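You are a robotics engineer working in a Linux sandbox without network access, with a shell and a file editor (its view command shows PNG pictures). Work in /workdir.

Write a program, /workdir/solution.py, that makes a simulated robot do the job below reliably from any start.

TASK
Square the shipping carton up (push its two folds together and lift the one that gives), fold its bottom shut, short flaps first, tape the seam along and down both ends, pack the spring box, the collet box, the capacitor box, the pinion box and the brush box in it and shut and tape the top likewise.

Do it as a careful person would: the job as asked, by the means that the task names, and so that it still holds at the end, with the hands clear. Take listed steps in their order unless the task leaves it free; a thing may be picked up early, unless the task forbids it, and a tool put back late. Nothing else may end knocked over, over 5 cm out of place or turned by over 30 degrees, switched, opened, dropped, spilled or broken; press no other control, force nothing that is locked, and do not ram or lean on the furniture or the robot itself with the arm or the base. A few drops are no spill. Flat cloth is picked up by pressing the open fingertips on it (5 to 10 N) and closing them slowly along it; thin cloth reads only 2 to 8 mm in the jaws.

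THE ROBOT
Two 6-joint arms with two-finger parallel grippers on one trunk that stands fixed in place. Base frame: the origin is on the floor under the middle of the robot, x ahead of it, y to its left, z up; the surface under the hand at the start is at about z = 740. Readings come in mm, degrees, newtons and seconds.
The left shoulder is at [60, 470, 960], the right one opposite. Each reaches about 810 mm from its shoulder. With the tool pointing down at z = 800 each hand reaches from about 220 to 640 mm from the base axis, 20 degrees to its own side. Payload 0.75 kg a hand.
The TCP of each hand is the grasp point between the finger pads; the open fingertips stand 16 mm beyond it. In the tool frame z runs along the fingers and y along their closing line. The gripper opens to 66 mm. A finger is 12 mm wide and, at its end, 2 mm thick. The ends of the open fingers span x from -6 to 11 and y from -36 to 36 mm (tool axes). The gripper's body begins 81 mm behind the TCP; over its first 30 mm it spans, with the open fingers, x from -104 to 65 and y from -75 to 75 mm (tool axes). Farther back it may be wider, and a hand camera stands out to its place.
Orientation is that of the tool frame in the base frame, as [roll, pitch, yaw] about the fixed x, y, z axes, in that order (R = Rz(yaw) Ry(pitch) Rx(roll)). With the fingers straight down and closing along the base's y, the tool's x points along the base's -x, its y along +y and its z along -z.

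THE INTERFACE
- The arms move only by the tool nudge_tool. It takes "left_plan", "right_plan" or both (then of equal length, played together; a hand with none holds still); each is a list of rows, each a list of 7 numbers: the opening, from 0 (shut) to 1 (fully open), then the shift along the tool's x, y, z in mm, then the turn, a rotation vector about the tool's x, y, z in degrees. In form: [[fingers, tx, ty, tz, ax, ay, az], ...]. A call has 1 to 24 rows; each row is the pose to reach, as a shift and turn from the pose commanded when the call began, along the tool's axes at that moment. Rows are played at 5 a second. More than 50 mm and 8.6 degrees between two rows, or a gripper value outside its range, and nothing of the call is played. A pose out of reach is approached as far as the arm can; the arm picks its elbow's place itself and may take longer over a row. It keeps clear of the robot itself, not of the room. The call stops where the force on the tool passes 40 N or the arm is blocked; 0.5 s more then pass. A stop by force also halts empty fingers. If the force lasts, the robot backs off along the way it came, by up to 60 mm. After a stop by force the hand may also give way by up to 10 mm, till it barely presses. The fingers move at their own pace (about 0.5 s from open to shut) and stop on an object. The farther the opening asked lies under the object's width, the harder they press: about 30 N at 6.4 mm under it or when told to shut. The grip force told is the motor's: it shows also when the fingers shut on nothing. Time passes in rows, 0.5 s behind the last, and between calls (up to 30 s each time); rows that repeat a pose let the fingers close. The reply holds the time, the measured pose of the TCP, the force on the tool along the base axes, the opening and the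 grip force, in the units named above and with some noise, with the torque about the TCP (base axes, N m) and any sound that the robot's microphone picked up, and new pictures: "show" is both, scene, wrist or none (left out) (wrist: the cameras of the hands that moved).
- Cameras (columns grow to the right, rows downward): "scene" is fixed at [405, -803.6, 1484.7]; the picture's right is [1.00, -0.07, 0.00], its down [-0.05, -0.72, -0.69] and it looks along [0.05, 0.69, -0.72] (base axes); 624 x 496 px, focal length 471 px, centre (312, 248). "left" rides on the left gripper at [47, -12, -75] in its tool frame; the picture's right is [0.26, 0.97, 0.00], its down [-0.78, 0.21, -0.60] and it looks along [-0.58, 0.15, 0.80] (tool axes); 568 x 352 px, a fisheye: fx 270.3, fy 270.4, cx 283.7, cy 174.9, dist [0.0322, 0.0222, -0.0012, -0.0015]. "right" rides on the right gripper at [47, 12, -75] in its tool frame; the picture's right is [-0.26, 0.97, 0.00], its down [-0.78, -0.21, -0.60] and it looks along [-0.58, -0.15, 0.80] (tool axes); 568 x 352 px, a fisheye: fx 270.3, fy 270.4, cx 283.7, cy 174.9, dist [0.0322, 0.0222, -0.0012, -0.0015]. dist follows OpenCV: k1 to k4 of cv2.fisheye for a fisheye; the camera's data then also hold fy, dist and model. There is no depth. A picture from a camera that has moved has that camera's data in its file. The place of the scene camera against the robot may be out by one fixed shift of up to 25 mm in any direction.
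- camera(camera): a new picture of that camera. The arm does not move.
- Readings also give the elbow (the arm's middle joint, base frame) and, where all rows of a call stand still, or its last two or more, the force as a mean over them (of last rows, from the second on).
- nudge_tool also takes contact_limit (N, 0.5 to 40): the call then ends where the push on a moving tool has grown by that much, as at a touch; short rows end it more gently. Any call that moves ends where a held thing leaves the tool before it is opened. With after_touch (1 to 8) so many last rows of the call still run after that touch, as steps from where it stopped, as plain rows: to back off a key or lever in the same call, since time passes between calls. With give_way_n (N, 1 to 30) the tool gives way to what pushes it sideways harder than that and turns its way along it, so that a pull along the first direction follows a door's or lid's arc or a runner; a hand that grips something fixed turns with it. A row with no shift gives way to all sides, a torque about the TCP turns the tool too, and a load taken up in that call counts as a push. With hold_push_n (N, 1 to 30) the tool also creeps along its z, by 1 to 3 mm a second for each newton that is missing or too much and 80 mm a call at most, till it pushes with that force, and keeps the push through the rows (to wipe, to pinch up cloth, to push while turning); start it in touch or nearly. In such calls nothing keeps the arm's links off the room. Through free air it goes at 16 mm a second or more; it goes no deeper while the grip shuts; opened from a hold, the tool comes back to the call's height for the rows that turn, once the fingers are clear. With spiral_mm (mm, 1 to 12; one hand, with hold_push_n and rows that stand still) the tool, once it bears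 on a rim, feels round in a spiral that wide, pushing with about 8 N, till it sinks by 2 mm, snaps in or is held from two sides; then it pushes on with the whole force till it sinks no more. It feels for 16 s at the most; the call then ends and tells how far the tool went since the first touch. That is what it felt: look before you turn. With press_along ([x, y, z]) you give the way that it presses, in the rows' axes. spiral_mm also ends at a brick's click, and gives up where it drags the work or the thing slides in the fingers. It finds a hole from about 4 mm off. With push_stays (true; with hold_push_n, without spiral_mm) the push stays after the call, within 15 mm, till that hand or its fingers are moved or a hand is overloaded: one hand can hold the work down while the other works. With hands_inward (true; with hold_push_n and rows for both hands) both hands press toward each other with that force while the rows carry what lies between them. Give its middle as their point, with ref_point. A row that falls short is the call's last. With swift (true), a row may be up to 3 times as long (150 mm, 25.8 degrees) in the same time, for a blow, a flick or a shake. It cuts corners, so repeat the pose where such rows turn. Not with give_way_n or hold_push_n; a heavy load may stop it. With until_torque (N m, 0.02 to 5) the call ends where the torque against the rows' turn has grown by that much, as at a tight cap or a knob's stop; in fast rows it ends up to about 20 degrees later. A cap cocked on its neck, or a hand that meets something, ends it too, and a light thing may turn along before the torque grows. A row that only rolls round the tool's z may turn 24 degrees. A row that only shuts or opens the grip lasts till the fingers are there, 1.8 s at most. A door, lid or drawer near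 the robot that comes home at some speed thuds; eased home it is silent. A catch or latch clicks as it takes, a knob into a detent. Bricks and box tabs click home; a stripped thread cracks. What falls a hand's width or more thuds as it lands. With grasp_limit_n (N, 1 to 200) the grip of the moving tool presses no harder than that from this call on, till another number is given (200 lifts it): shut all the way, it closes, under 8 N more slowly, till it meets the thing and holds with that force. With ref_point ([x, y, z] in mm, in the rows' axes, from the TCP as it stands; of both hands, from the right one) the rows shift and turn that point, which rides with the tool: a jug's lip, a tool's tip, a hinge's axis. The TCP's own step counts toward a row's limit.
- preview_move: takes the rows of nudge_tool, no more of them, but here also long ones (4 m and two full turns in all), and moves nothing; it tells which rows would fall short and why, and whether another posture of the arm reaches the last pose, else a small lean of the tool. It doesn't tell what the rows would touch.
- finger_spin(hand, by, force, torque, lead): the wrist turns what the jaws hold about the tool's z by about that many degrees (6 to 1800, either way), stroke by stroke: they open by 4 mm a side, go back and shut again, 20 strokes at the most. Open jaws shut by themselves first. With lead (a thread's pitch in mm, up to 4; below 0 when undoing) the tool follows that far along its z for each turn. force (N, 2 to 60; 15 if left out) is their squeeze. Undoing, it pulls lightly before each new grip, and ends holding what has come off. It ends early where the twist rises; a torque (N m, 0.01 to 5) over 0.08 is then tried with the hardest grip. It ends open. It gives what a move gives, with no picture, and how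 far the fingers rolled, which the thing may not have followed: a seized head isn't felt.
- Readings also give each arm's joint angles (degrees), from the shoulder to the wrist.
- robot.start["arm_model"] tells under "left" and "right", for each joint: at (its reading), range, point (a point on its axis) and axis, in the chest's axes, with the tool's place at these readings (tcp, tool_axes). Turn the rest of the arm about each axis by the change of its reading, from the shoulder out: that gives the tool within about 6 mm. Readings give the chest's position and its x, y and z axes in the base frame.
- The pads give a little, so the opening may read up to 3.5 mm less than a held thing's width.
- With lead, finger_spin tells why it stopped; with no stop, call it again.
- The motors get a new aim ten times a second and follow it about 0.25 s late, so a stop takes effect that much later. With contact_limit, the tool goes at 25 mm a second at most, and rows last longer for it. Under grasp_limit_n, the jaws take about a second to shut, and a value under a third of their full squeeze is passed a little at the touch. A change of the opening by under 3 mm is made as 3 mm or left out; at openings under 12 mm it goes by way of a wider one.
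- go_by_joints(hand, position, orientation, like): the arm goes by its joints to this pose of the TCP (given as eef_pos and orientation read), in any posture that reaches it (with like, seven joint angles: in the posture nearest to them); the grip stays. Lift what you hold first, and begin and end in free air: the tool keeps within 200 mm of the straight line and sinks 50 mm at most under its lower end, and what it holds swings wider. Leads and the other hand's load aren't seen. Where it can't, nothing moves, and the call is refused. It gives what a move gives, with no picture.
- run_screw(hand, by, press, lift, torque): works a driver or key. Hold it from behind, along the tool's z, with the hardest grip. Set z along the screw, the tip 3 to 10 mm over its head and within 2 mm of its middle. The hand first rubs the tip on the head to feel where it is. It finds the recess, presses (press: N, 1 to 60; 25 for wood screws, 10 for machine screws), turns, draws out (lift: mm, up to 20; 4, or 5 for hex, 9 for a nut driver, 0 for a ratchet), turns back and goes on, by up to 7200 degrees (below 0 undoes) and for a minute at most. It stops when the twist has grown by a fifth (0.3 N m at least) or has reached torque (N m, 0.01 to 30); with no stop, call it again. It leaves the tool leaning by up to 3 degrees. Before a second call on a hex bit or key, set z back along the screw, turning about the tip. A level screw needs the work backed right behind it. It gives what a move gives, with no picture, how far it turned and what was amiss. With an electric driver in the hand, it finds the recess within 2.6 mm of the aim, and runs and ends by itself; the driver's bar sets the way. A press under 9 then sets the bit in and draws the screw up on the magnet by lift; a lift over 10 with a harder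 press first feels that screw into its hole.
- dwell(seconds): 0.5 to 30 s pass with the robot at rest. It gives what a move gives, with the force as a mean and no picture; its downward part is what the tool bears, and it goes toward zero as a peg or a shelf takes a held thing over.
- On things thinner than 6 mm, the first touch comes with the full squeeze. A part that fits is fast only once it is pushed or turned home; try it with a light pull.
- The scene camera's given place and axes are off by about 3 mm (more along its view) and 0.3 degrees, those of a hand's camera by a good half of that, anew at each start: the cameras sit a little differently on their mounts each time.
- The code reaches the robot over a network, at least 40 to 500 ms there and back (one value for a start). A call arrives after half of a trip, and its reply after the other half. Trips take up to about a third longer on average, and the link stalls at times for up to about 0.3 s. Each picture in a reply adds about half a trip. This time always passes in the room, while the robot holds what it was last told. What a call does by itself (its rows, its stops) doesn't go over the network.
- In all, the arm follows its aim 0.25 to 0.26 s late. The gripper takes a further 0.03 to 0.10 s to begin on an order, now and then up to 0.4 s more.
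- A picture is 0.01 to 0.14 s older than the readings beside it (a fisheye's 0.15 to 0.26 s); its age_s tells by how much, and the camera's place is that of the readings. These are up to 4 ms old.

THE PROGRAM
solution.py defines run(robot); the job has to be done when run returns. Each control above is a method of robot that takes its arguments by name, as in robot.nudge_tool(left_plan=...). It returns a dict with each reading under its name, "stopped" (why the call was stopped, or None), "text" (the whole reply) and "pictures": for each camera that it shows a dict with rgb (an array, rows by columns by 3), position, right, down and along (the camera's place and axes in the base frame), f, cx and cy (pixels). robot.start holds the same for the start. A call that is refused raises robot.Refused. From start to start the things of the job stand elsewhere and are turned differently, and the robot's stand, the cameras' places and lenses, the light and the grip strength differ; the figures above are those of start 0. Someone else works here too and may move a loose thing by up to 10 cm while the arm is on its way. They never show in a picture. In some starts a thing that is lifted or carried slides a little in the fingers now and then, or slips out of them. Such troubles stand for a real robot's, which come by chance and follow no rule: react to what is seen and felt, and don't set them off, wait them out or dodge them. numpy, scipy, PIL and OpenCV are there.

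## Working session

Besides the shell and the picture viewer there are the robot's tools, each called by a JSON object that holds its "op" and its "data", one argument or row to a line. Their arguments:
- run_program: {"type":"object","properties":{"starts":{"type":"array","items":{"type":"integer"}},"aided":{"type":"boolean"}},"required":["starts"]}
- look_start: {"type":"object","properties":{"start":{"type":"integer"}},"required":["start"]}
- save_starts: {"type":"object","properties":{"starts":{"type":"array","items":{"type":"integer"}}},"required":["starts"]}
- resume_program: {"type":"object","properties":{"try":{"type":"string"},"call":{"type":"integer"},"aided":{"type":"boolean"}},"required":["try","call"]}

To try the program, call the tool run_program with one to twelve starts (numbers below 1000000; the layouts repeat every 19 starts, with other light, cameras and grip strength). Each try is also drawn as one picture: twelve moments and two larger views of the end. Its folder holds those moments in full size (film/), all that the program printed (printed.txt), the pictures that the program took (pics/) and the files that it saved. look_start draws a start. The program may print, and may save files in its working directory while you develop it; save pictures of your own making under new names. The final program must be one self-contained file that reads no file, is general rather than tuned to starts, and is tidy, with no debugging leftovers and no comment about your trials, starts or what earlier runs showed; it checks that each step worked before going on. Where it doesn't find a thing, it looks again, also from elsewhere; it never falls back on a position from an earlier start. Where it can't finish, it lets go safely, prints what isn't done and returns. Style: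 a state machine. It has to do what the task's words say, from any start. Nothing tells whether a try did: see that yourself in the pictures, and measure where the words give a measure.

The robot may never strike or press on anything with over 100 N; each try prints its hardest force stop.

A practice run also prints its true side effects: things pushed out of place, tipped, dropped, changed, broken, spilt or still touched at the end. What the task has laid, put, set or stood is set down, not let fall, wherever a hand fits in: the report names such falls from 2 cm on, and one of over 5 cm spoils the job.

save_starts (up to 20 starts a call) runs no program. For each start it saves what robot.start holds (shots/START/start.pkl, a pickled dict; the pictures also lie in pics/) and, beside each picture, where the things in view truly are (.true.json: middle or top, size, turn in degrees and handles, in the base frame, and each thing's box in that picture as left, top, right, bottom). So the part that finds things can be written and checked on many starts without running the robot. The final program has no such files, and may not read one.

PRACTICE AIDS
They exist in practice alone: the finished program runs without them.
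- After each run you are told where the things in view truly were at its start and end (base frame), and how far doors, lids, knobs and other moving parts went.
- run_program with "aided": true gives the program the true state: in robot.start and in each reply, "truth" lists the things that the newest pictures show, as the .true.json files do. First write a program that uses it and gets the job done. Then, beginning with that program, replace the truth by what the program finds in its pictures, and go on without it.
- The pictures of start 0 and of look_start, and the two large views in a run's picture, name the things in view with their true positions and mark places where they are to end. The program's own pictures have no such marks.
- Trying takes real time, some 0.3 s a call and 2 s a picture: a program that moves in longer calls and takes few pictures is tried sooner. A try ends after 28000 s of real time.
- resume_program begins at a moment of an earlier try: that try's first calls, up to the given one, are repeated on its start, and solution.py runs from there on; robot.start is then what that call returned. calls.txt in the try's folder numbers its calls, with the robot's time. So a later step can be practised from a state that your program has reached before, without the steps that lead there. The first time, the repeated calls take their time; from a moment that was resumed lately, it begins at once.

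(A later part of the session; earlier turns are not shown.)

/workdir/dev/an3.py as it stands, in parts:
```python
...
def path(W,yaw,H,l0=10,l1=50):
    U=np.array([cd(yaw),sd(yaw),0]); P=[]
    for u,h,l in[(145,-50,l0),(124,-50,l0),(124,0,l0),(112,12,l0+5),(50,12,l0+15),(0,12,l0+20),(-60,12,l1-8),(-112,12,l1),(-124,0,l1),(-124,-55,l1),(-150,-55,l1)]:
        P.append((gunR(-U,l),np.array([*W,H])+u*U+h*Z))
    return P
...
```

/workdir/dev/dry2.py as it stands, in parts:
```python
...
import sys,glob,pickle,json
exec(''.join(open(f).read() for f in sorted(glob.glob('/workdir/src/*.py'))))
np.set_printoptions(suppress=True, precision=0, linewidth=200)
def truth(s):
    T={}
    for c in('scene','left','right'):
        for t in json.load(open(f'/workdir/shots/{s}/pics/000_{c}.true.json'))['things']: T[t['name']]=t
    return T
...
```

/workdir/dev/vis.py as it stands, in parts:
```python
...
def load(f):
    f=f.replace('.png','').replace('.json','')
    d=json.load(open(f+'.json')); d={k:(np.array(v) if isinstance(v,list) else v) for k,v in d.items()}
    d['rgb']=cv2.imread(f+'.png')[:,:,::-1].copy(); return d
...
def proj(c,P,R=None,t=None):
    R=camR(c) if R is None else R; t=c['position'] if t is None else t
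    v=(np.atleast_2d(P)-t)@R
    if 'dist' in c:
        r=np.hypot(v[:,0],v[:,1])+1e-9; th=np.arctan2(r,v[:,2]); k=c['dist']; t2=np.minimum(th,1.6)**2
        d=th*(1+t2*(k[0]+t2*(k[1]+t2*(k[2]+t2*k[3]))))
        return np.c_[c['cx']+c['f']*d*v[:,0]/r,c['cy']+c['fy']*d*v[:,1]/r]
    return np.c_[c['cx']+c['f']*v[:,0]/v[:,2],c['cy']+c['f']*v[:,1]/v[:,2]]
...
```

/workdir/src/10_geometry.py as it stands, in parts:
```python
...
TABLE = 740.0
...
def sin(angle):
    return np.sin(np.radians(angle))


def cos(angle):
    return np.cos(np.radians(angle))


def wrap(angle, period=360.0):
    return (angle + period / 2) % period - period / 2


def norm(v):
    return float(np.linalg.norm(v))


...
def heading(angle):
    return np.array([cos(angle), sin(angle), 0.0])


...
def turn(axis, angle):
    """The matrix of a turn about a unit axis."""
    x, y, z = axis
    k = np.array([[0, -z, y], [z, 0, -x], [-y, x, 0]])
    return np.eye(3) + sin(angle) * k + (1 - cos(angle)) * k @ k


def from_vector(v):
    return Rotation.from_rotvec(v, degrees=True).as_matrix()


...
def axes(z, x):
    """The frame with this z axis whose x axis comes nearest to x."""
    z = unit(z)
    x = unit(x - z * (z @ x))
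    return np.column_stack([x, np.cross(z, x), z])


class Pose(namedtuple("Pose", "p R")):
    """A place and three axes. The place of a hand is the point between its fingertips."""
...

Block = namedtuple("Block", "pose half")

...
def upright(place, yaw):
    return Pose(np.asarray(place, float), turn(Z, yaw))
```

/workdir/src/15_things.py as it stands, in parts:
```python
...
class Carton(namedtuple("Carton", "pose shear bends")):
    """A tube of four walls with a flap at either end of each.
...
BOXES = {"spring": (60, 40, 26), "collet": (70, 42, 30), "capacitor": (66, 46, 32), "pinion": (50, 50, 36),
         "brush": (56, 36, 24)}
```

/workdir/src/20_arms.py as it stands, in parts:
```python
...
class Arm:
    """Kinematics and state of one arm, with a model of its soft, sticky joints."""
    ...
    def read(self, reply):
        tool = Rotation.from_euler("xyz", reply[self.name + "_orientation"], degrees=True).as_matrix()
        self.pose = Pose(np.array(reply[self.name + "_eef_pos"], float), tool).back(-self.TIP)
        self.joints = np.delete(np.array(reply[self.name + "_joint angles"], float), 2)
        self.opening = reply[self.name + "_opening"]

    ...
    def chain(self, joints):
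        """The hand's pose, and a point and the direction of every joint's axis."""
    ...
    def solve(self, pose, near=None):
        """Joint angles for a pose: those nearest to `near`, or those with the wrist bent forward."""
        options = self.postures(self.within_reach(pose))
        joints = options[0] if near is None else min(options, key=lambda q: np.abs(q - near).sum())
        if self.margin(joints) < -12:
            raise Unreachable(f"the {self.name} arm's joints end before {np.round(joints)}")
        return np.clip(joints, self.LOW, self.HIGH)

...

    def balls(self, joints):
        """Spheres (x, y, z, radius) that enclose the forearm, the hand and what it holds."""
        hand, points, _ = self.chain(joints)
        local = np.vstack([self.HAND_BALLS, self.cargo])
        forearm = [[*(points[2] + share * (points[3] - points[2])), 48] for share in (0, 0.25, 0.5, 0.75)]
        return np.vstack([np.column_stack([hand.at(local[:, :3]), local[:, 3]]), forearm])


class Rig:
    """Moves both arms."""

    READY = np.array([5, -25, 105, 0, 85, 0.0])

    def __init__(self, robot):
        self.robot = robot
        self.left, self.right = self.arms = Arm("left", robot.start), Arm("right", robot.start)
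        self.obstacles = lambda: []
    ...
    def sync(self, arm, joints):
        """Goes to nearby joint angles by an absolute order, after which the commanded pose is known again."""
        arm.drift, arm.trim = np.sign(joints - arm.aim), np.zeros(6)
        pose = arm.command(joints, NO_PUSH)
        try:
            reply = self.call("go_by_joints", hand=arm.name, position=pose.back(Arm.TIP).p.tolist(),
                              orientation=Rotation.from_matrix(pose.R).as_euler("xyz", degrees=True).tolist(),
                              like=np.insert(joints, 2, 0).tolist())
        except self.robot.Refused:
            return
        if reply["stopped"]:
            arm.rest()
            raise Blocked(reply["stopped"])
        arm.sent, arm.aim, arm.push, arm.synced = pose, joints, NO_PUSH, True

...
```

View /tmp/m.png

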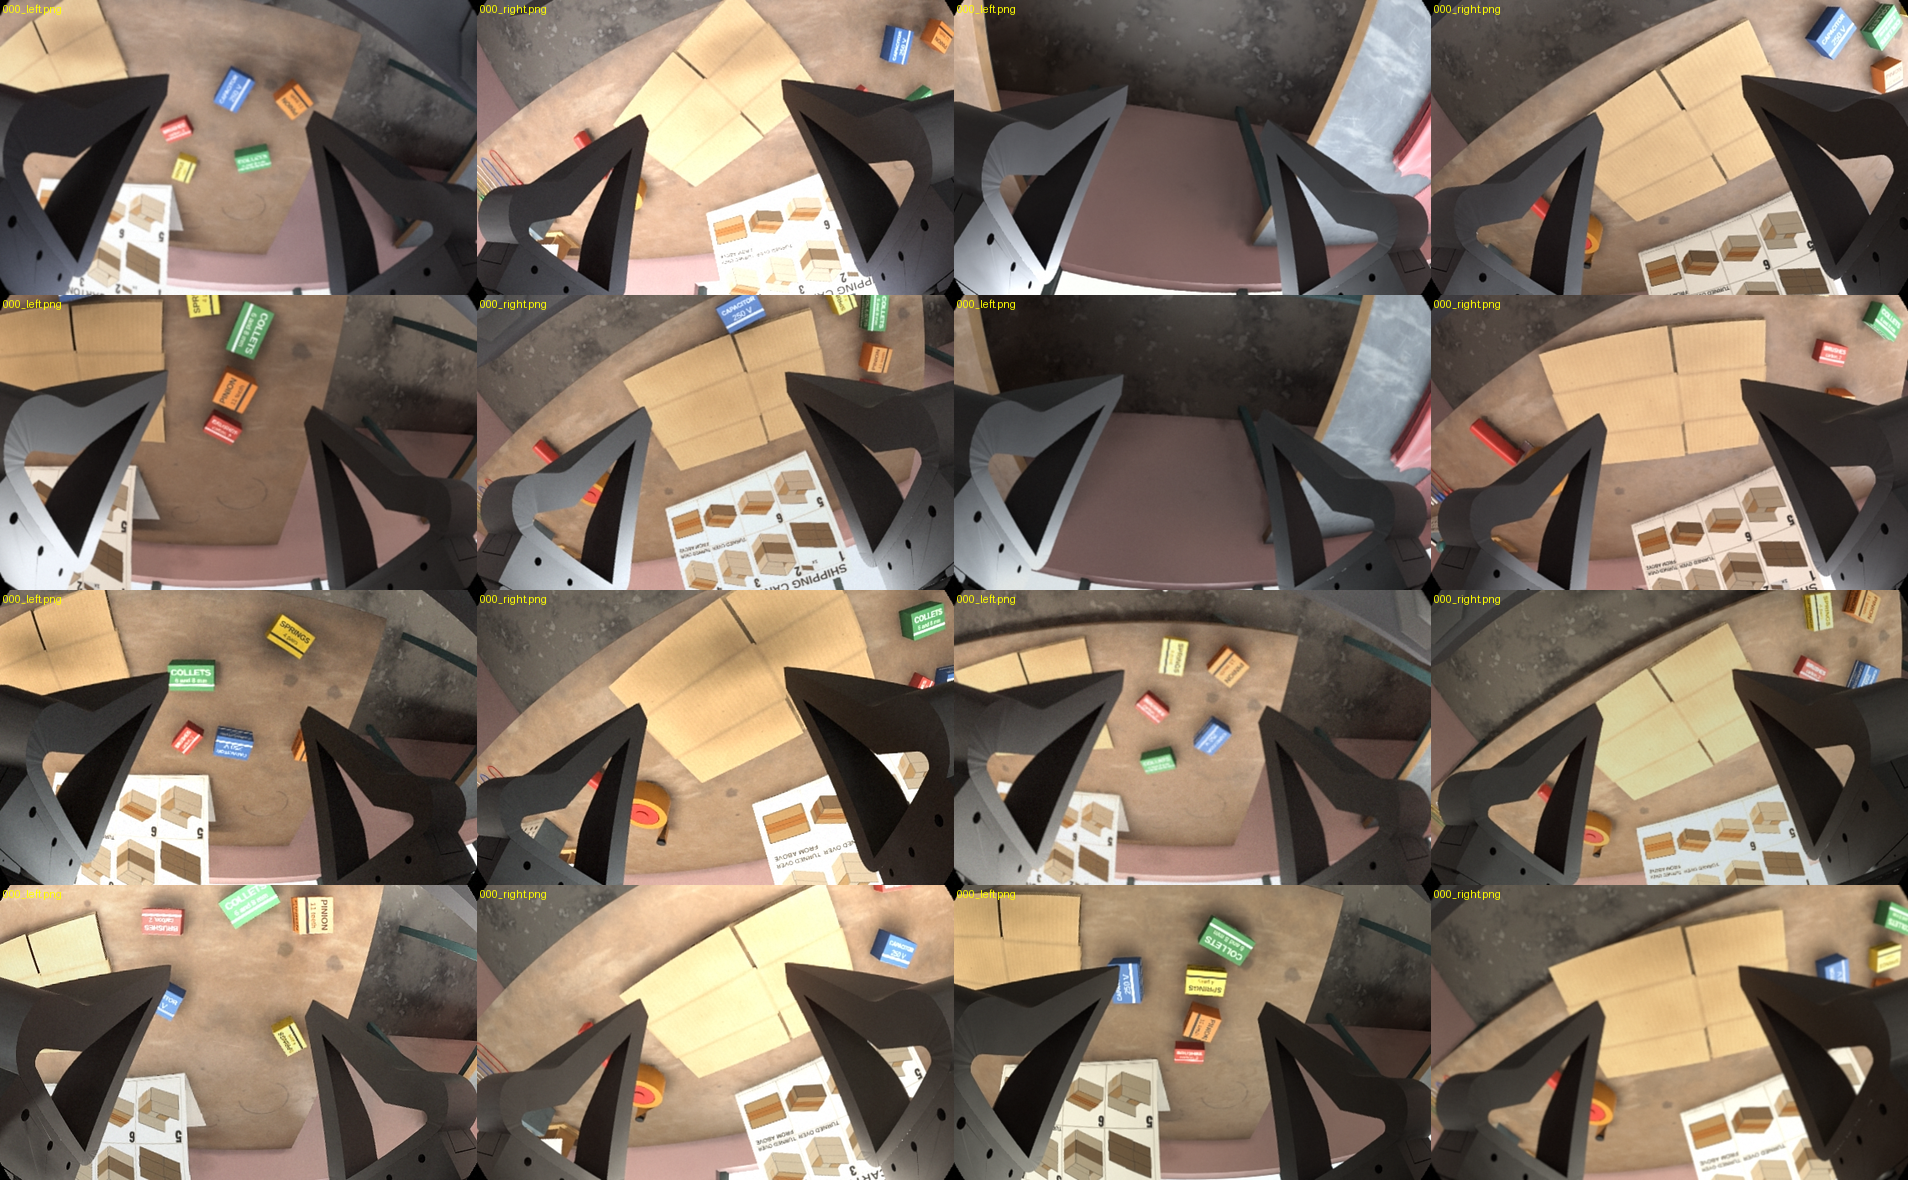

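```bash
cd /workdir; python - <<'E'
import json
d=json.load(open('shots/5/pics/000_scene.true.json'));print(d.keys())
for t in d['things'][:4]: print(t)
print([t['name'] for t in d['things']])
print([t for t in d['things'] if 'gun' in t['name']])
E
cat > /tmp/c1.py <<'E'
import json,cv2,numpy as np
np.set_printoptions(suppress=True,precision=2,linewidth=200)
out=[]
for i in (0,9,11,15,16,3):
    row=[]
    for c in('scene','right'):
        im=cv2.imread(f'shots/{i}/pics/000_{c}.png')[:,:,::-1].astype(np.float32)
        im=cv2.GaussianBlur(im,(0,0),0.7); l=np.log(im+12)
        a=l[...,0]-l[...,1]; b=l[...,1]-l[...,2]
        f=b-0.5*a
        g=np.clip((f+0.05)/0.4*255,0,255).astype(np.uint8)
        row.append(cv2.copyMakeBorder(g,0,496-g.shape[0],0,624-g.shape[1],cv2.BORDER_CONSTANT))
    out.append(np.hstack(row))
o=np.vstack([np.hstack(out[i:i+2]) for i in(0,2,4)])
cv2.imwrite('/tmp/m.png',cv2.resize(o,None,fx=0.75,fy=0.75,interpolation=cv2.INTER_AREA))
E
python /tmp/c1.py
```

```text
dict_keys(['time_s', 'things'])
{'name': 'shipping carton', 'centre': [411.0, -121.0, 742.0], 'size': [220.0, 96.0, 4.0], 'yaw': -48.0, 'tilt': 0, 'foot_top_z': [740.0, 743.0]}
{'name': 'spring box', 'centre': [374.0, 194.0, 753.0], 'size': [60.0, 40.0, 26.0], 'yaw': 61.0, 'tilt': 0, 'foot_top_z': [740.0, 766.0], 'box': [202, 204, 230, 231]}
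{'name': 'shipping carton inside', 'top': [380.0, -150.0, 818.0], 'size': [208.0, 138.0], 'yaw': -48.0}
{'name': 'collet box', 'centre': [292.0, 251.0, 755.0], 'size': [70.0, 42.0, 30.0], 'yaw': -73.0, 'tilt': 0, 'foot_top_z': [740.0, 770.0], 'box': [155, 195, 190, 227]}
['shipping carton', 'spring box', 'shipping carton inside', 'collet box', 'capacitor box', 'pinion box', 'brush box', 'shipping carton left bottom flap', 'shipping carton left wall', 'shipping carton front bottom flap', 'shipping carton left top flap', 'shipping carton front top flap', 'shipping carton back bottom flap', 'shipping carton back wall', 'shipping carton right bottom flap', 'shipping carton back top flap']
[]
```

View /tmp/m.png

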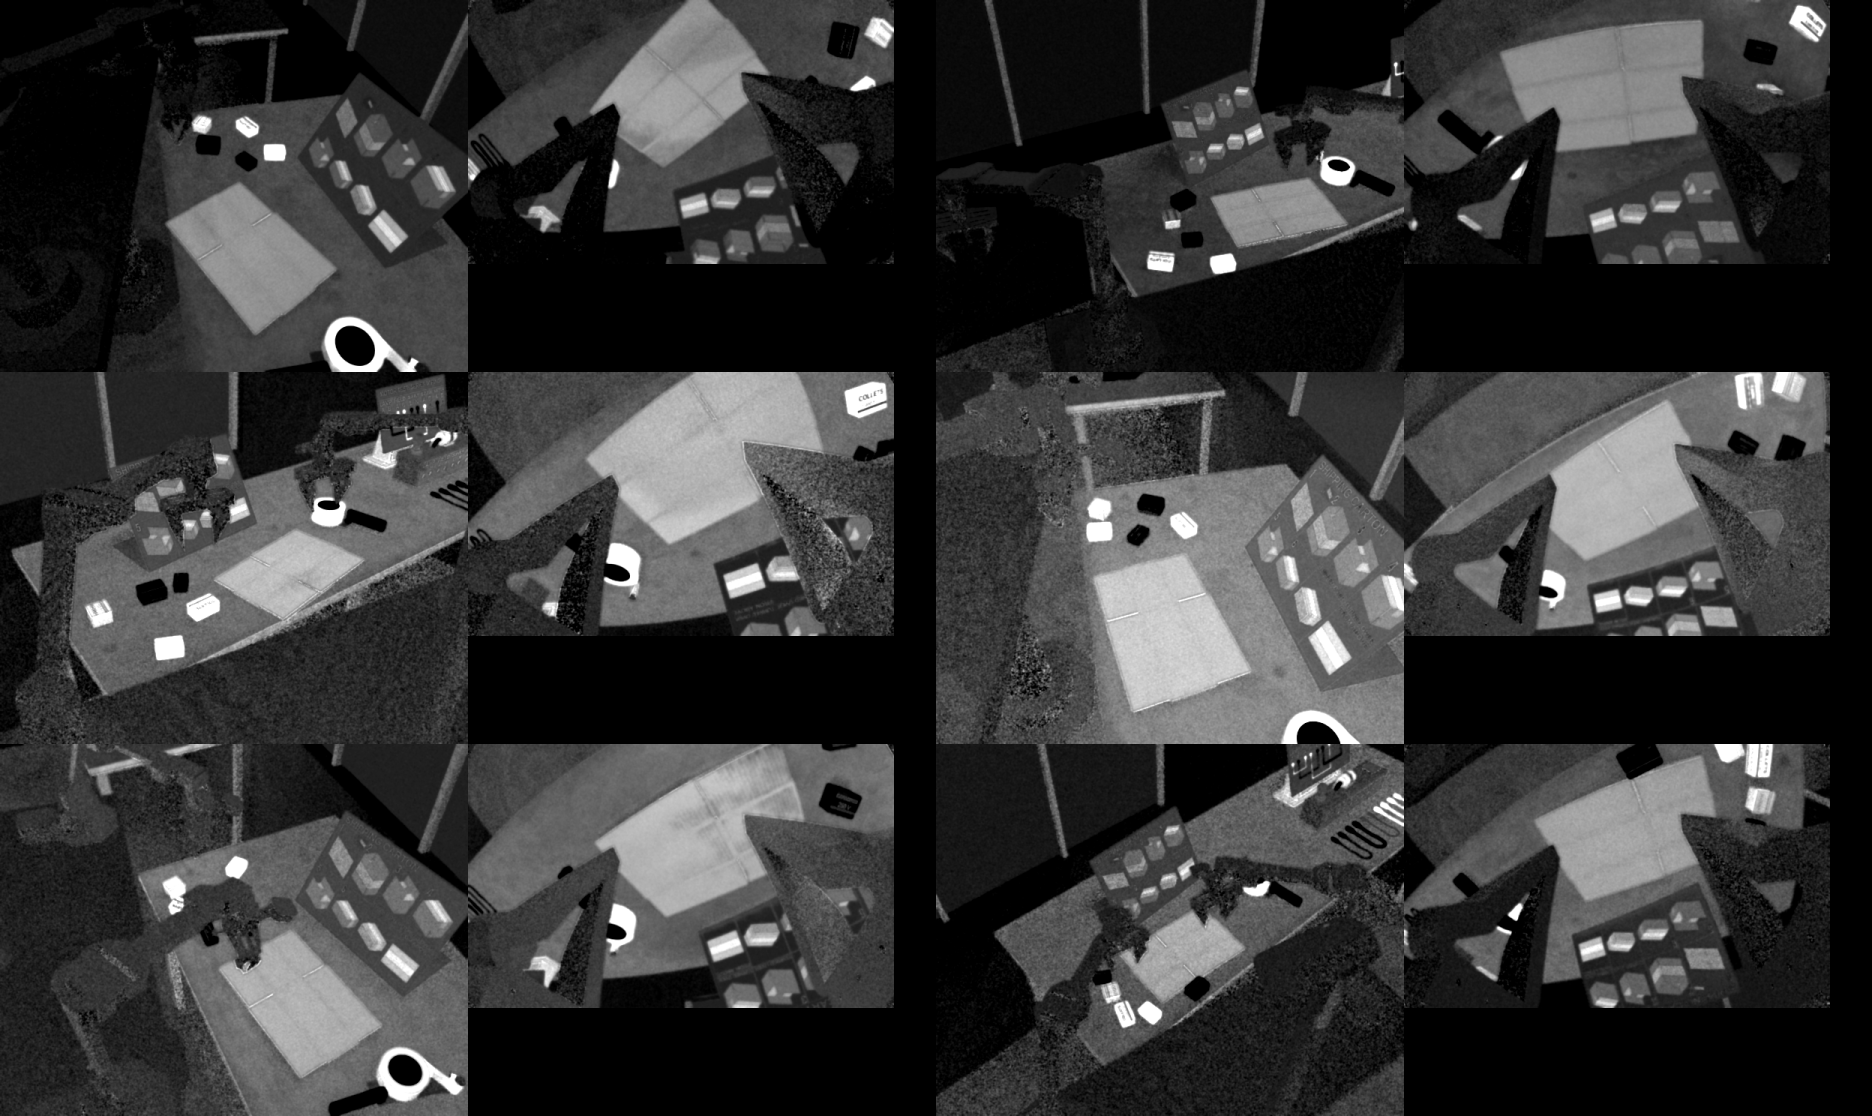

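```bash
cd /workdir; cat > /tmp/c2.py <<'E'
import json,cv2,numpy as np,sys
sys.path.insert(0,'dev')
import vis
np.set_printoptions(suppress=True,precision=2,linewidth=200)
cols={'spring':(0,220,220),'collet':(0,160,0),'capacitor':(255,80,0),'pinion':(0,130,255),'brush':(0,0,230),'gun':(200,0,200),'tab':(0,0,0)}
pl=np.full((1000,2000,3),255,np.uint8); T=[]
rng=np.random.default_rng(0)
for i in range(19):
    for c in('scene','left','right'):
        cam=vis.load(f'shots/{i}/pics/000_{c}'); im=cv2.GaussianBlur(cam['rgb'].astype(np.float32),(0,0),0.7); l=np.log(im+12)
        ab=np.dstack([l[...,0]-l[...,1],l[...,1]-l[...,2]])
        P=np.array([[x,y,740] for x in range(380,620,10) for y in range(-600,330,10)]); uv=vis.proj(cam,P).round().astype(int)
        ok=(uv>=0).all(1)&(uv[:,0]<im.shape[1])&(uv[:,1]<im.shape[0]); uv=uv[ok]
        v=ab[uv[:,1],uv[:,0]]; v=v[(v[:,0]>0.1)&(v[:,1]>0.05)&(im[uv[:,1],uv[:,0]].max(1)>60)]
        if len(v)<100: continue
        f=v[:,1]-0.5*v[:,0]; t=np.median(v[f<np.percentile(f,50)],0); T.append(t)
        for th in json.load(open(f'shots/{i}/pics/000_{c}.true.json'))['things']:
            n=th['name'].split()[-2] if ' ' in th['name'] else ''
            if th['name'].endswith('gun'): n='gun'
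            if n in cols and 'box' in th and (th['name'].endswith(('box','gun'))):
                x0,y0,x1,y1=th['box']; w,h=x1-x0,y1-y0; m=0.2 if n!='gun' else 0
                q=ab[max(0,int(y0+m*h)):int(y1-m*h),max(0,int(x0+m*w)):int(x1-m*w)].reshape(-1,2)-t
                if len(q)<10: continue
                for a,b in q[rng.integers(len(q),size=40 if n!='gun' else 300)]:
                    cv2.circle(pl,(int(400+a*330)+1000*(n=='gun'),int(650-b*330)),1,cols[n],-1)
for o in(0,1000):
    for k in np.arange(-1,2.1,0.5): cv2.line(pl,(int(400+k*330)+o,0),(int(400+k*330)+o,1000),(200,200,200)); cv2.line(pl,(o,int(650-k*330)),(o+1000,int(650-k*330)),(200,200,200))
    cv2.circle(pl,(400+o,650),8,(0,0,0))
print(np.min(T,0),np.median(T,0),np.max(T,0))
cv2.imwrite('/tmp/m.png',cv2.resize(pl,None,fx=0.8,fy=0.8,interpolation=cv2.INTER_AREA))
E
python /tmp/c2.py
```

```text
[0.1  0.09] [0.18 0.16] [0.27 0.29]
```

View /tmp/m.png

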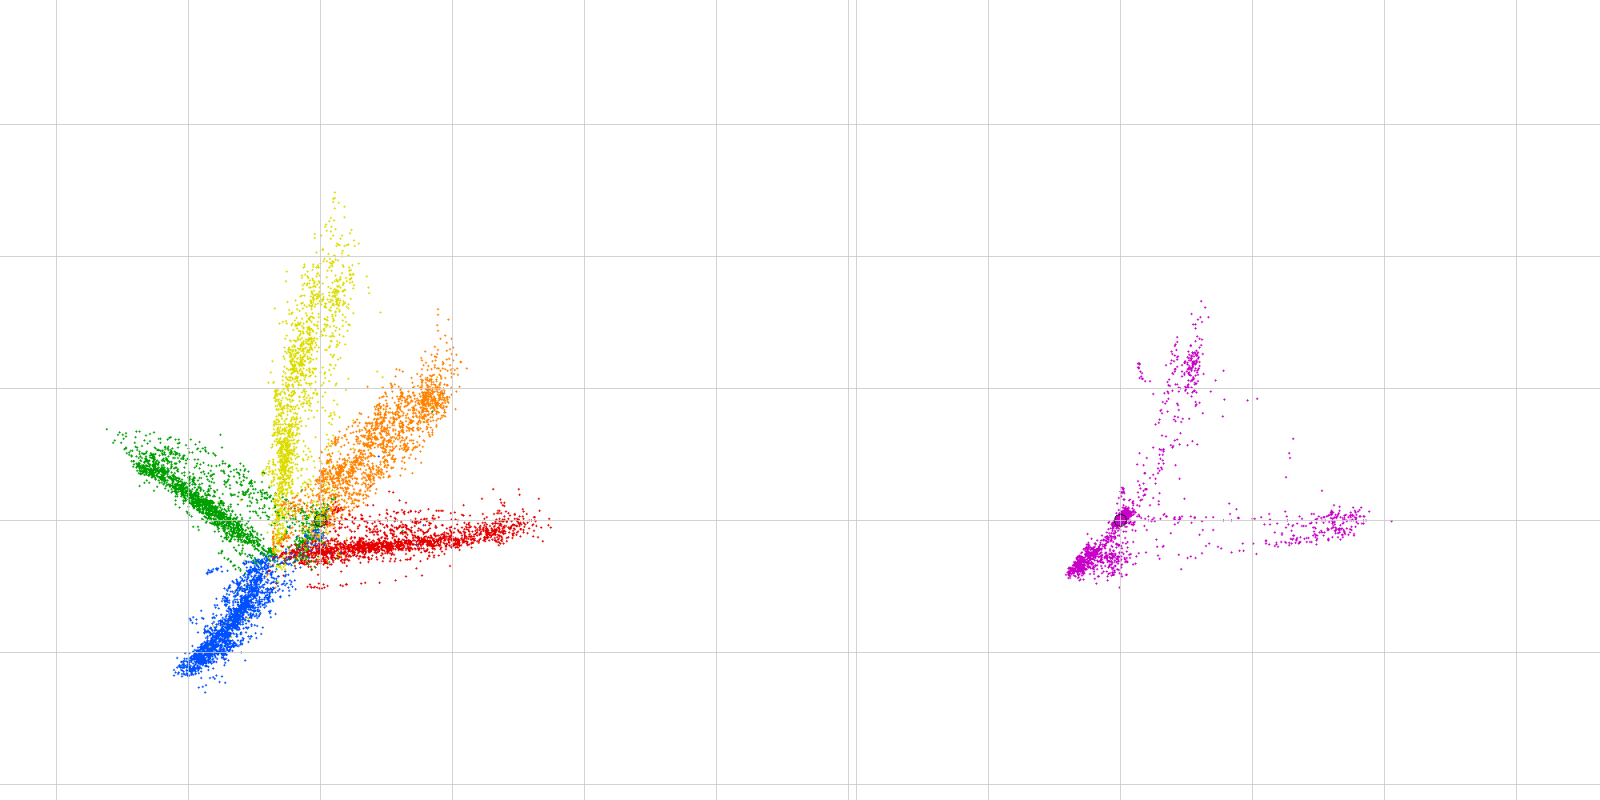

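```bash
cd /workdir; cat > src/30_vision.py <<'E'


# ---------------------------------------------------------------- pictures

def ramp(value, low, high):
    return np.clip((value - low) / (high - low), 0, 1)


def cast(blocks, origin, rays):
    """For each ray, the distance to the first block that it meets, that block's number and the normal there."""
    turns = np.array([block.pose.R for block in blocks], np.float32)
    starts = np.array([block.pose.local(origin) for block in blocks], np.float32)[:, :, None]
    halves = np.array([block.half for block in blocks], np.float32)[:, :, None]
    inverse = 1 / (turns.transpose(0, 2, 1) @ rays.T.astype(np.float32) + np.float32(1e-9))
    middle, spread = -starts * inverse, halves * np.abs(inverse)
    enter = (middle - spread).max(1)
    enter[(enter > (middle + spread).min(1)) | (enter < 0)] = 1e6
    first, each = enter.argmin(0), np.arange(len(rays))
    return enter[first, each], first, turns[first, :, (middle - spread)[first, :, each].argmax(1)]


class View:
    """A picture, its camera, and the maps of colour that tell the things apart."""

    HUES = {"brush": (6, 0.22), "pinion": (45, 0.33), "spring": (84, 0.24), "collet": (146, 0.1), "capacitor": (232, 0.1),
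            "tape": (62, 0.42)}
    FINGER = np.array([[8, -1, 2], [8, 5, 2], [31, -1, -58], [31, 26, -58], [33, -1, -80], [33, 38, -80]], float)

    def __init__(self, name, picture, arms):
        self.name = name
        self.pose = Pose(np.array(picture["position"], float), axes(picture["along"], np.array(picture["right"], float)))
        self.focal = np.array([picture["f"], picture.get("fy", picture["f"])], float)
        self.centre = np.array([picture["cx"], picture["cy"]], float) - 0.5
        self.warp = None if picture.get("dist") is None else np.r_[1, picture["dist"]][::-1]
        rgb = np.asarray(picture["rgb"], np.float32)
        self.size = np.array(rgb.shape[1::-1])
        red, green, blue = np.log(cv2.GaussianBlur(rgb, (0, 0), 0.7) + 12).transpose(2, 0, 1)
        self.light, self.chroma = (red + green + blue) / 3, np.dstack([red - green, green - blue])
        self.clear = self.unhidden(arms)
        self.table, self.tints = np.array([0.18, 0.15]), {}

    def project(self, points, pose=None):
        local = (pose or self.pose).local(points)
        if self.warp is None:
            return self.centre + self.focal * local[..., :2] / np.maximum(local[..., 2:], 1)
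        radius = np.hypot(local[..., :1], local[..., 1:2]) + 1e-9
        angle = np.arctan2(radius, local[..., 2:])
        return self.centre + self.focal * local[..., :2] / radius * angle * np.polyval(self.warp, np.minimum(angle, 1.5) ** 2)

    def rays(self, pixels):
        flat = (pixels - self.centre) / self.focal
        radius = np.hypot(flat[:, :1], flat[:, 1:]) + 1e-9
        angle = np.arctan(radius)
        for _ in range(0 if self.warp is None else 5):
            angle = radius / np.polyval(self.warp, np.minimum(angle, 1.5) ** 2)
        return np.hstack([flat / radius * np.sin(angle), np.cos(angle)]) @ self.pose.R.T

    def unhidden(self, arms):
        """1 where no part of the robot is in the picture."""
        clear = np.ones(self.size[::-1], np.float32)
        for arm in arms:
            if arm.name == self.name:
                for side in (1, -1):
                    corners = (self.FINGER + Y * arm.opening / 2) * [1, side, 1]
                    corners = arm.pose.at(np.vstack([corners, corners * [-1, 1, 1]]))
                    points = np.linspace(corners[:, None], corners, 6).reshape(-1, 3)
                    cv2.fillConvexPoly(clear, cv2.convexHull(self.project(points).astype(np.int32)), 0)
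                continue
            for *place, radius in arm.balls(arm.joints, laden=False):
                if self.pose.local(place)[2] > radius:
                    pixel = self.project(place)
                    cv2.circle(clear, pixel.astype(int), int(self.focal[0] * (radius + 6) / self.pose.local(place)[2]), 0, -1)
        return clear

    def at(self, image, pixels, beyond=cv2.BORDER_REPLICATE):
        pixels = np.asarray(pixels, np.float32)
        return cv2.remap(image, pixels.reshape(-1, *pixels.shape[-2:]), None, cv2.INTER_LINEAR,
                         borderMode=beyond).reshape(pixels.shape[:-1] + image.shape[2:])

    def shows(self, pixels):
        return self.at(self.clear, pixels, cv2.BORDER_CONSTANT) > 0.99

    def table_colour(self):
        """The chroma of the table, which is less yellow than the carton on it."""
        pixels = self.project(np.array(list(itertools.product(range(380, 620, 10), range(-600, 330, 10), [TABLE]))))
        chroma = self.at(self.chroma, pixels)[self.shows(pixels)]
        chroma = chroma[(chroma.min(1) > 0.06) & (chroma.max(1) < 0.45)]
        yellow = chroma @ [-0.5, 1]
        return np.median(chroma[yellow < np.median(yellow)], 0) if len(chroma) > 100 else self.table

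    def tint(self, kind):
        """From 0 to 1, how much each pixel has the colour of a kind of thing."""
        if kind not in self.tints:
            chroma = self.chroma - self.table
            if kind == "carton":
                tint = ramp(chroma @ [-0.5, 1], 0.01, 0.13) * ramp(chroma[..., 0], -0.4, -0.25)
            elif kind == "gun":
                tint = np.maximum(self.tint("brush"), self.tint("tape"))
            else:
                hue, least = self.HUES[kind]
                a, b = (chroma + [0.17, 0.13]).transpose(2, 0, 1)
                tint = ramp(np.hypot(a, b), least, least + 0.16) * ramp(np.abs(wrap(np.degrees(np.arctan2(b, a)) - hue)), 26, 16)
                tint = cv2.morphologyEx(tint, cv2.MORPH_CLOSE, np.ones((3, 3)))
            self.tints[kind] = tint.astype(np.float32)
        return self.tints[kind]


# ---------------------------------------------------------------- fitting shapes to pictures

Edges = namedtuple("Edges", "block local pixel normal outline")


class Model:
    """A thing of blocks to be found: `make` builds it from numbers that are known to within `spread`."""

    def __init__(self, kind, make, spread, spacing):
        self.kind, self.make, self.spread, self.spacing = kind, make, np.array(spread, float), spacing
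        self.x = np.zeros(len(spread))

    @property
    def thing(self):
        return self.make(self.x)

    def samples(self, blocks):
        """Points on all edges: the block's number, the place in the block and the edge's direction."""
        rows = []
        for (number, block), axis in itertools.product(enumerate(blocks), range(3)):
            count = int(2 * block.half[axis] / self.spacing)
            along = np.outer((2 * np.arange(count) + 1) / max(count, 1) - 1, np.eye(3)[axis])
            for signs in itertools.product((1, -1), repeat=2):
                local = (along + np.roll([0, *signs], axis)) * block.half
                rows.append(np.column_stack([np.full(count, number), local, np.tile(block.pose.R[:, axis], (count, 1))]))
        rows = np.vstack(rows)
        return rows[:, 0].astype(int), rows[:, 1:4], rows[:, 4:]

    def edges(self, view, covers=(), masked=True):
        """The points where the view should show the thing's outline, with the normal outward, or an edge within it."""
        blocks = self.thing.blocks()
        number, local, direction = self.samples(blocks)
        points = places(blocks, number, local)
        pixel = view.project(points)
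        keep = np.flatnonzero(view.shows(pixel) if masked else view.pose.local(points)[:, 2] > 0)
        if len(keep):
            depth = cast(blocks + list(covers), view.pose.p, view.rays(pixel[keep]))[0]
            keep = keep[depth > np.linalg.norm(points[keep] - view.pose.p, axis=1) - 2]
        if not len(keep):
            return Edges(number[:0], local[:0], pixel[:0], pixel[:0], np.zeros(0, bool))
        tangent = view.project(points[keep] + direction[keep]) - pixel[keep]
        normal = tangent[:, ::-1] * [1, -1] / (np.linalg.norm(tangent, axis=1, keepdims=True) + 1e-9)
        beside = pixel[keep] + np.array([-3.5, -0.7, 0.7, 3.5])[:, None, None] * normal
        depth, _, face = cast(blocks, view.pose.p, view.rays(beside.reshape(-1, 2)))
        depth, face = depth.reshape(4, -1), face.reshape(4, -1, 3)
        hit = depth < 1e5
        outline = (hit[0] == hit[1]) & (hit[2] == hit[3]) & (hit[1] != hit[2])
        fold = np.abs((face[0] * face[3]).sum(1)) < 0.87
        step = (np.abs(depth[1] - depth[2]) > 25) & (self.kind == "carton")
        useful = outline | hit.all(0) & (fold | step) & (self.kind == "carton")
        normal[hit[3] & outline] *= -1
        return Edges(number[keep][useful], local[keep][useful], pixel[keep][useful], normal[useful], outline[useful])

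    def steps(self, view, edges, reach):
        """How strongly the picture shows each edge at each whole offset along its normal, from -reach to reach."""
        across = np.arange(-reach - 3, reach + 4)[:, None] * edges.normal[:, None]
        along = np.array([-1.5, 0, 1.5])[:, None, None, None] * (edges.normal[:, None, ::-1] * [1, -1])
        pixels = edges.pixel[:, None] + across + along

        def drop(image, weights):
            return ndimage.correlate1d(view.at(image, pixels).mean(0), weights, axis=1)[:, 3:-3]

        outline = drop(view.tint(self.kind), [0.25, 0.35, 0.4, 0, -0.4, -0.35, -0.25])
        inner = np.tanh(np.abs(drop(view.light, [0.1, 0.35, 0.55, 0, -0.55, -0.35, -0.1])) / 0.25)
        shown = ndimage.minimum_filter1d(view.shows(pixels[1]), 5, axis=1)[:, 3:-3]
        return np.where(edges.outline[:, None], np.maximum(outline, 0), 0.8 * inner) * shown

    def support(self, views, covers=(), blocks=None):
        """The share of the thing's outline that the views confirm, and how many points that is."""
        found = [np.zeros(0, bool)]
        for view in views:
            edges = self.edges(view, covers)
            wanted = edges.outline if blocks is None else np.isin(edges.block, blocks)
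            if wanted.any():
                found.append(self.steps(view, edges, 2)[wanted].max(1) > 0.3)
        found = np.concatenate(found)
        return (found.mean() if len(found) else 0.0), int(found.sum())


def places(blocks, number, local):
    origins, turns = np.array([block.pose.p for block in blocks]), np.array([block.pose.R for block in blocks])
    return origins[number] + np.einsum("nij,nj->ni", turns[number], local)


def fit(models, views, mounts, reaches, covers=()):
    """Adjusts the models and the cameras' mounts till the models' edges lie on those in the pictures.

    A mount has numbers `x` and their `spread` like a model; its `make` gives the poses of its views.
    """
    parts = models + mounts
    ends = np.cumsum([len(part.x) for part in parts])
    columns = {part: np.arange(end - len(part.x), end) for part, end in zip(parts, ends)}
    spread = np.concatenate([part.spread for part in parts])
    for reach in reaches:
        nudged = {part: [part.make(part.x + step) for step in np.eye(len(part.x)) * 0.1] for part in parts}
        blocks = {model: [thing.blocks() for thing in [model.thing] + nudged[model]] for model in models}
        slopes, misses, weights = [np.zeros((0, ends[-1]))], [[]], [[]]
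        for model, view in itertools.product(models, views):
            edges = model.edges(view, list(covers) + [block for other in models if other is not model for block in blocks[other][0]])
            if not len(edges.block):
                continue
            points = [places(shape, edges.block, edges.local) for shape in blocks[model]]
            moved = {model: [view.project(p) for p in points[1:]]}
            moved.update({mount: [view.project(points[0], poses[view]) for poses in nudged[mount]]
                          for mount in mounts if view in mount.thing})
            slope = np.zeros((len(edges.block), ends[-1]))
            for part, pixels in moved.items():
                for column, pixel in zip(columns[part], pixels):
                    slope[:, column] = ((pixel - edges.pixel) * edges.normal).sum(1) / 0.1
            offsets = np.arange(-reach, reach + 1)
            steps = model.steps(view, edges, reach)
            best = (steps * np.exp(-(offsets / reach) ** 2)).argmax(1)
            peak = np.maximum(steps - 0.5 * steps[np.arange(len(best)), best][:, None], 0) * (np.abs(offsets - offsets[best, None]) <= 2)
            slopes.append(slope)
            misses.append(peak @ offsets / (peak.sum(1) + 1e-9))
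            weights.append(ramp(steps[np.arange(len(best)), best], 0.15, 0.6) * np.where(edges.outline, 1, 0.5))
        slopes, misses, weights = np.vstack(slopes), np.concatenate(misses), np.concatenate(weights)
        x, change, scale = np.concatenate([part.x for part in parts]), np.zeros(ends[-1]), max(reach / 4, 0.8)
        for tolerance in (2 * scale, scale, scale):
            trust = weights / (1 + ((misses - slopes @ change) / tolerance) ** 2) / (1.5 * scale) ** 2
            change = np.linalg.solve((slopes.T * trust) @ slopes + np.diag(spread ** -2), (slopes.T * trust) @ misses - x / spread ** 2)
        for part in parts:
            part.x = part.x + change[columns[part]]
        for mount in mounts:
            for view, pose in mount.thing.items():
                view.pose = pose


class Mount:
    """Errors in the poses of some views: `make` gives {view: pose} from numbers that are known to within `spread`."""

    def __init__(self, make, spread):
        self.make, self.spread, self.x = make, np.array(spread, float), np.zeros(len(spread))

    @property
    def thing(self):
        return self.make(self.x)


def loose(view, shift, angle):
    """The mount of one view whose camera may be out by so many mm and degrees."""
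    pose = view.pose
    return Mount(lambda x: {view: Pose(pose.p + x[:3], from_vector(x[3:]) @ pose.R)}, [shift] * 3 + [angle] * 3)
E
python - <<'E'
s=open('/workdir/src/20_arms.py').read()
old=s[s.index("    def balls(self, joints):"):s.index("class Rig:")]
new='''    def balls(self, joints, laden=True):
        """Spheres (x, y, z, radius) that enclose the hand, what it holds and the arm."""
        hand, points, _ = self.chain(joints)
        local = np.vstack([self.HAND_BALLS, self.cargo]) if laden else self.HAND_BALLS
        links = np.vstack([np.linspace(points[1], points[2], 5)[2:-1], np.linspace(points[2], points[3], 6)[:-1]])
        return np.vstack([np.column_stack([hand.at(local[:, :3]), local[:, 3]]), np.column_stack([links, np.full(len(links), 48)])])


'''
open('/workdir/src/20_arms.py','w').write(s.replace(old,new))
E
cat > dev/v.py <<'E'
"""offline vision helpers"""
import sys,glob,pickle,json,time
exec(compile(''.join(open(f).read() for f in sorted(glob.glob('/workdir/src/*.py'))),'src','exec'))
np.set_printoptions(suppress=True, precision=1, linewidth=200)
def truth(s):
    T={}
    for c in('scene','left','right'):
        for t in json.load(open(f'/workdir/shots/{s}/pics/000_{c}.true.json'))['things']: T[t['name']]=t
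    return T
def overlay(view,rgb,models,s=2,covers=()):
    im=cv2.resize(np.ascontiguousarray(rgb[:,:,::-1]),None,fx=s,fy=s,interpolation=cv2.INTER_CUBIC)
    m=cv2.resize(view.clear,None,fx=s,fy=s,interpolation=cv2.INTER_NEAREST)<0.5
    im[m]=im[m]*0.6+np.array([70,0,40])
    for mo in models:
        e=mo.edges(view,covers)
        if not len(e.block): continue
        ok=mo.steps(view,e,2).max(1)>0.3
        for p,o,k in zip(e.pixel,e.outline,ok):
            cv2.circle(im,(((p+0.5)*s-0.5)*16).astype(int),18,((0,255,0) if o else (255,160,0)) if k else ((0,0,255) if o else (255,0,255)),-1,cv2.LINE_AA,4)
    return im
def sheet(ims,cols,name='/tmp/m.png',scale=1.0):
    h,w=max(i.shape[0] for i in ims),max(i.shape[1] for i in ims)
    ims=[cv2.copyMakeBorder(i,0,h-i.shape[0],0,w-i.shape[1],cv2.BORDER_CONSTANT) for i in ims]
    while len(ims)%cols: ims.append(ims[0]*0)
    o=np.vstack([np.hstack(ims[i:i+cols]) for i in range(0,len(ims),cols)])
    cv2.imwrite(name,cv2.resize(o,None,fx=scale,fy=scale,interpolation=cv2.INTER_AREA))
class Plain(namedtuple('Plain','pose half')):
    def blocks(s): return [Block(s.pose,s.half)]
def flat_truth(T):
    t=T['shipping carton']; R=axes(-turn(Z,t['yaw'])@Y,heading(t['yaw']))
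    return Carton(Pose(np.array(t['centre'])+R@[75,4.6,0],R),2.0,(0.0,)*8)
E
cat > /tmp/t1.py <<'E'
exec(open('/workdir/dev/v.py').read())
ims=[]
for i in range(19):
    st=pickle.load(open(f'/workdir/shots/{i}/start.pkl','rb')); T=truth(i)
    if 'shipping carton' not in T: continue
    arms=[Arm(n,st) for n in('left','right')]
    c=flat_truth(T)
    models=[Model('carton',lambda x:c,[],9)]+[Model(n,lambda x,n=n:Plain(upright(T[n+' box']['centre'],T[n+' box']['yaw']),np.array(BOXES[n])/2),[],6) for n in BOXES if n+' box' in T]
    out=f'{i:2d}'
    for n in('scene','left','right'):
        v=View(n,st['pictures'][n],arms); v.table=v.table_colour(); m=loose(v,15,0.3 if n=='scene' else 4)
        t=time.time(); fit(models,[v],[m],[28,20,14,10,7,5,3,3])
        out+=f" | {m.x[:3].round()} {m.x[3:]} {models[0].support([v])[0]:.2f}"
        if i in(0,16): ims.append(overlay(v,st['pictures'][n]['rgb'],models,1.05))
    print(out,f'{time.time()-t:.1f}')
sheet(ims,3)
E
python /tmp/t1.py
```

```text
 0 | [-4. -4. -1.] [-0.1  0.   0.1] 1.00 | [13. -3.  5.] [0.3 2.9 5.1] 1.00 | [ 6. -6.  1.] [-1.6  1.8  3.4] 1.00 0.1
 1 | [ 10. -12. -11.] [-0.2  0.3  0.4] 0.99 | [0. 0. 0.] [0. 0. 0.] 0.00 | [ 9. -8.  5.] [ 2.2  3.7 -0.4] 0.98 0.2
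 2 | [22.  2. -6.] [-0.1  0.   0.4] 1.00 | [-0. -2. -4.] [-0.1 -1.2 -3.5] 1.00 | [-4.  5. -4.] [-1.8 -2.3  0.1] 0.99 0.2
 3 | [ 6. -7. -6.] [-0.3 -0.1  0.2] 0.95 | [ 5.  9. -2.] [ 0.4  0.6 -2. ] 0.99 | [-4.  2.  7.] [ 2.3 -0.6 -1.9] 0.74 0.2
 4 | [14. -6. -0.] [0.3 0.1 0.2] 1.00 | [-3. -2.  3.] [-4.   0.3  2.8] 0.92 | [-2.  6.  1.] [-0.4  0.2 -2.7] 0.98 0.2
 5 | [-2. 13.  2.] [-0.2  0.   0.3] 0.89 | [ -1. -10.   5.] [-2.4 -1.1  2.7] 0.71 | [ 0. -2. -4.] [-0.6  1.   4.1] 0.63 0.1
 6 | [-6.  9. -9.] [-0.2  0.3  0.4] 1.00 | [-1. -6.  3.] [-0.4 -1.4 -0.9] 1.00 | [ 1. -2. -2.] [ 0.8 -1.5 -2.3] 0.98 0.2
10 | [-12.  11.   5.] [0.1 0.2 0.3] 0.93 | [-5. -7.  2.] [-0.8 -2.7  2. ] 1.00 | [-3.  1.  4.] [0.  0.6 2.4] 0.00 0.1
11 | [9. 2. 5.] [-0.2  0.2  0.2] 0.96 | [-8.  4. -2.] [-0.2 -1.  -0. ] 1.00 | [ 5. -2. -1.] [-0.8  1.6 -1.2] 0.99 0.1
12 | [-16.   8.   9.] [ 0.1 -0.1  0.3] 0.98 | [ 1. -6.  1.] [-0.8  0.   4.6] 1.00 | [-2.  3.  1.] [ 0.6 -0.2 -2.3] 0.98 0.1
13 | [ 5. 10.  1.] [ 0.5  0.  -0. ] 1.00 | [ 7. -4.  7.] [0.1 3.5 4.2] 1.00 | [-1.  1.  7.] [ 1.5 -0.9  2.5] 0.05 0.1
16 | [-6. -5. -0.] [0.1 0.5 0.3] 0.99 | [ 8. 10.  4.] [-0.4  3.5 -0.6] 0.97 | [-1.  5. -5.] [-1. -3.  1.] 0.97 0.2
17 | [ 1. -9.  2.] [-0.1  0.   0.2] 0.99 | [-2. -1.  5.] [-3.7  0.3  0.8] 1.00 | [ 2. -6.  2.] [-1.7 -0.4  3.1] 1.00 0.2
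18 | [-1. -8. -7.] [0.1 0.1 0.3] 1.00 | [ 3.  2. -3.] [ 0.3 -0.1 -2. ] 1.00 | [-1. -1.  1.] [ 0.2  1.3 -0.3] 0.99 0.1
```

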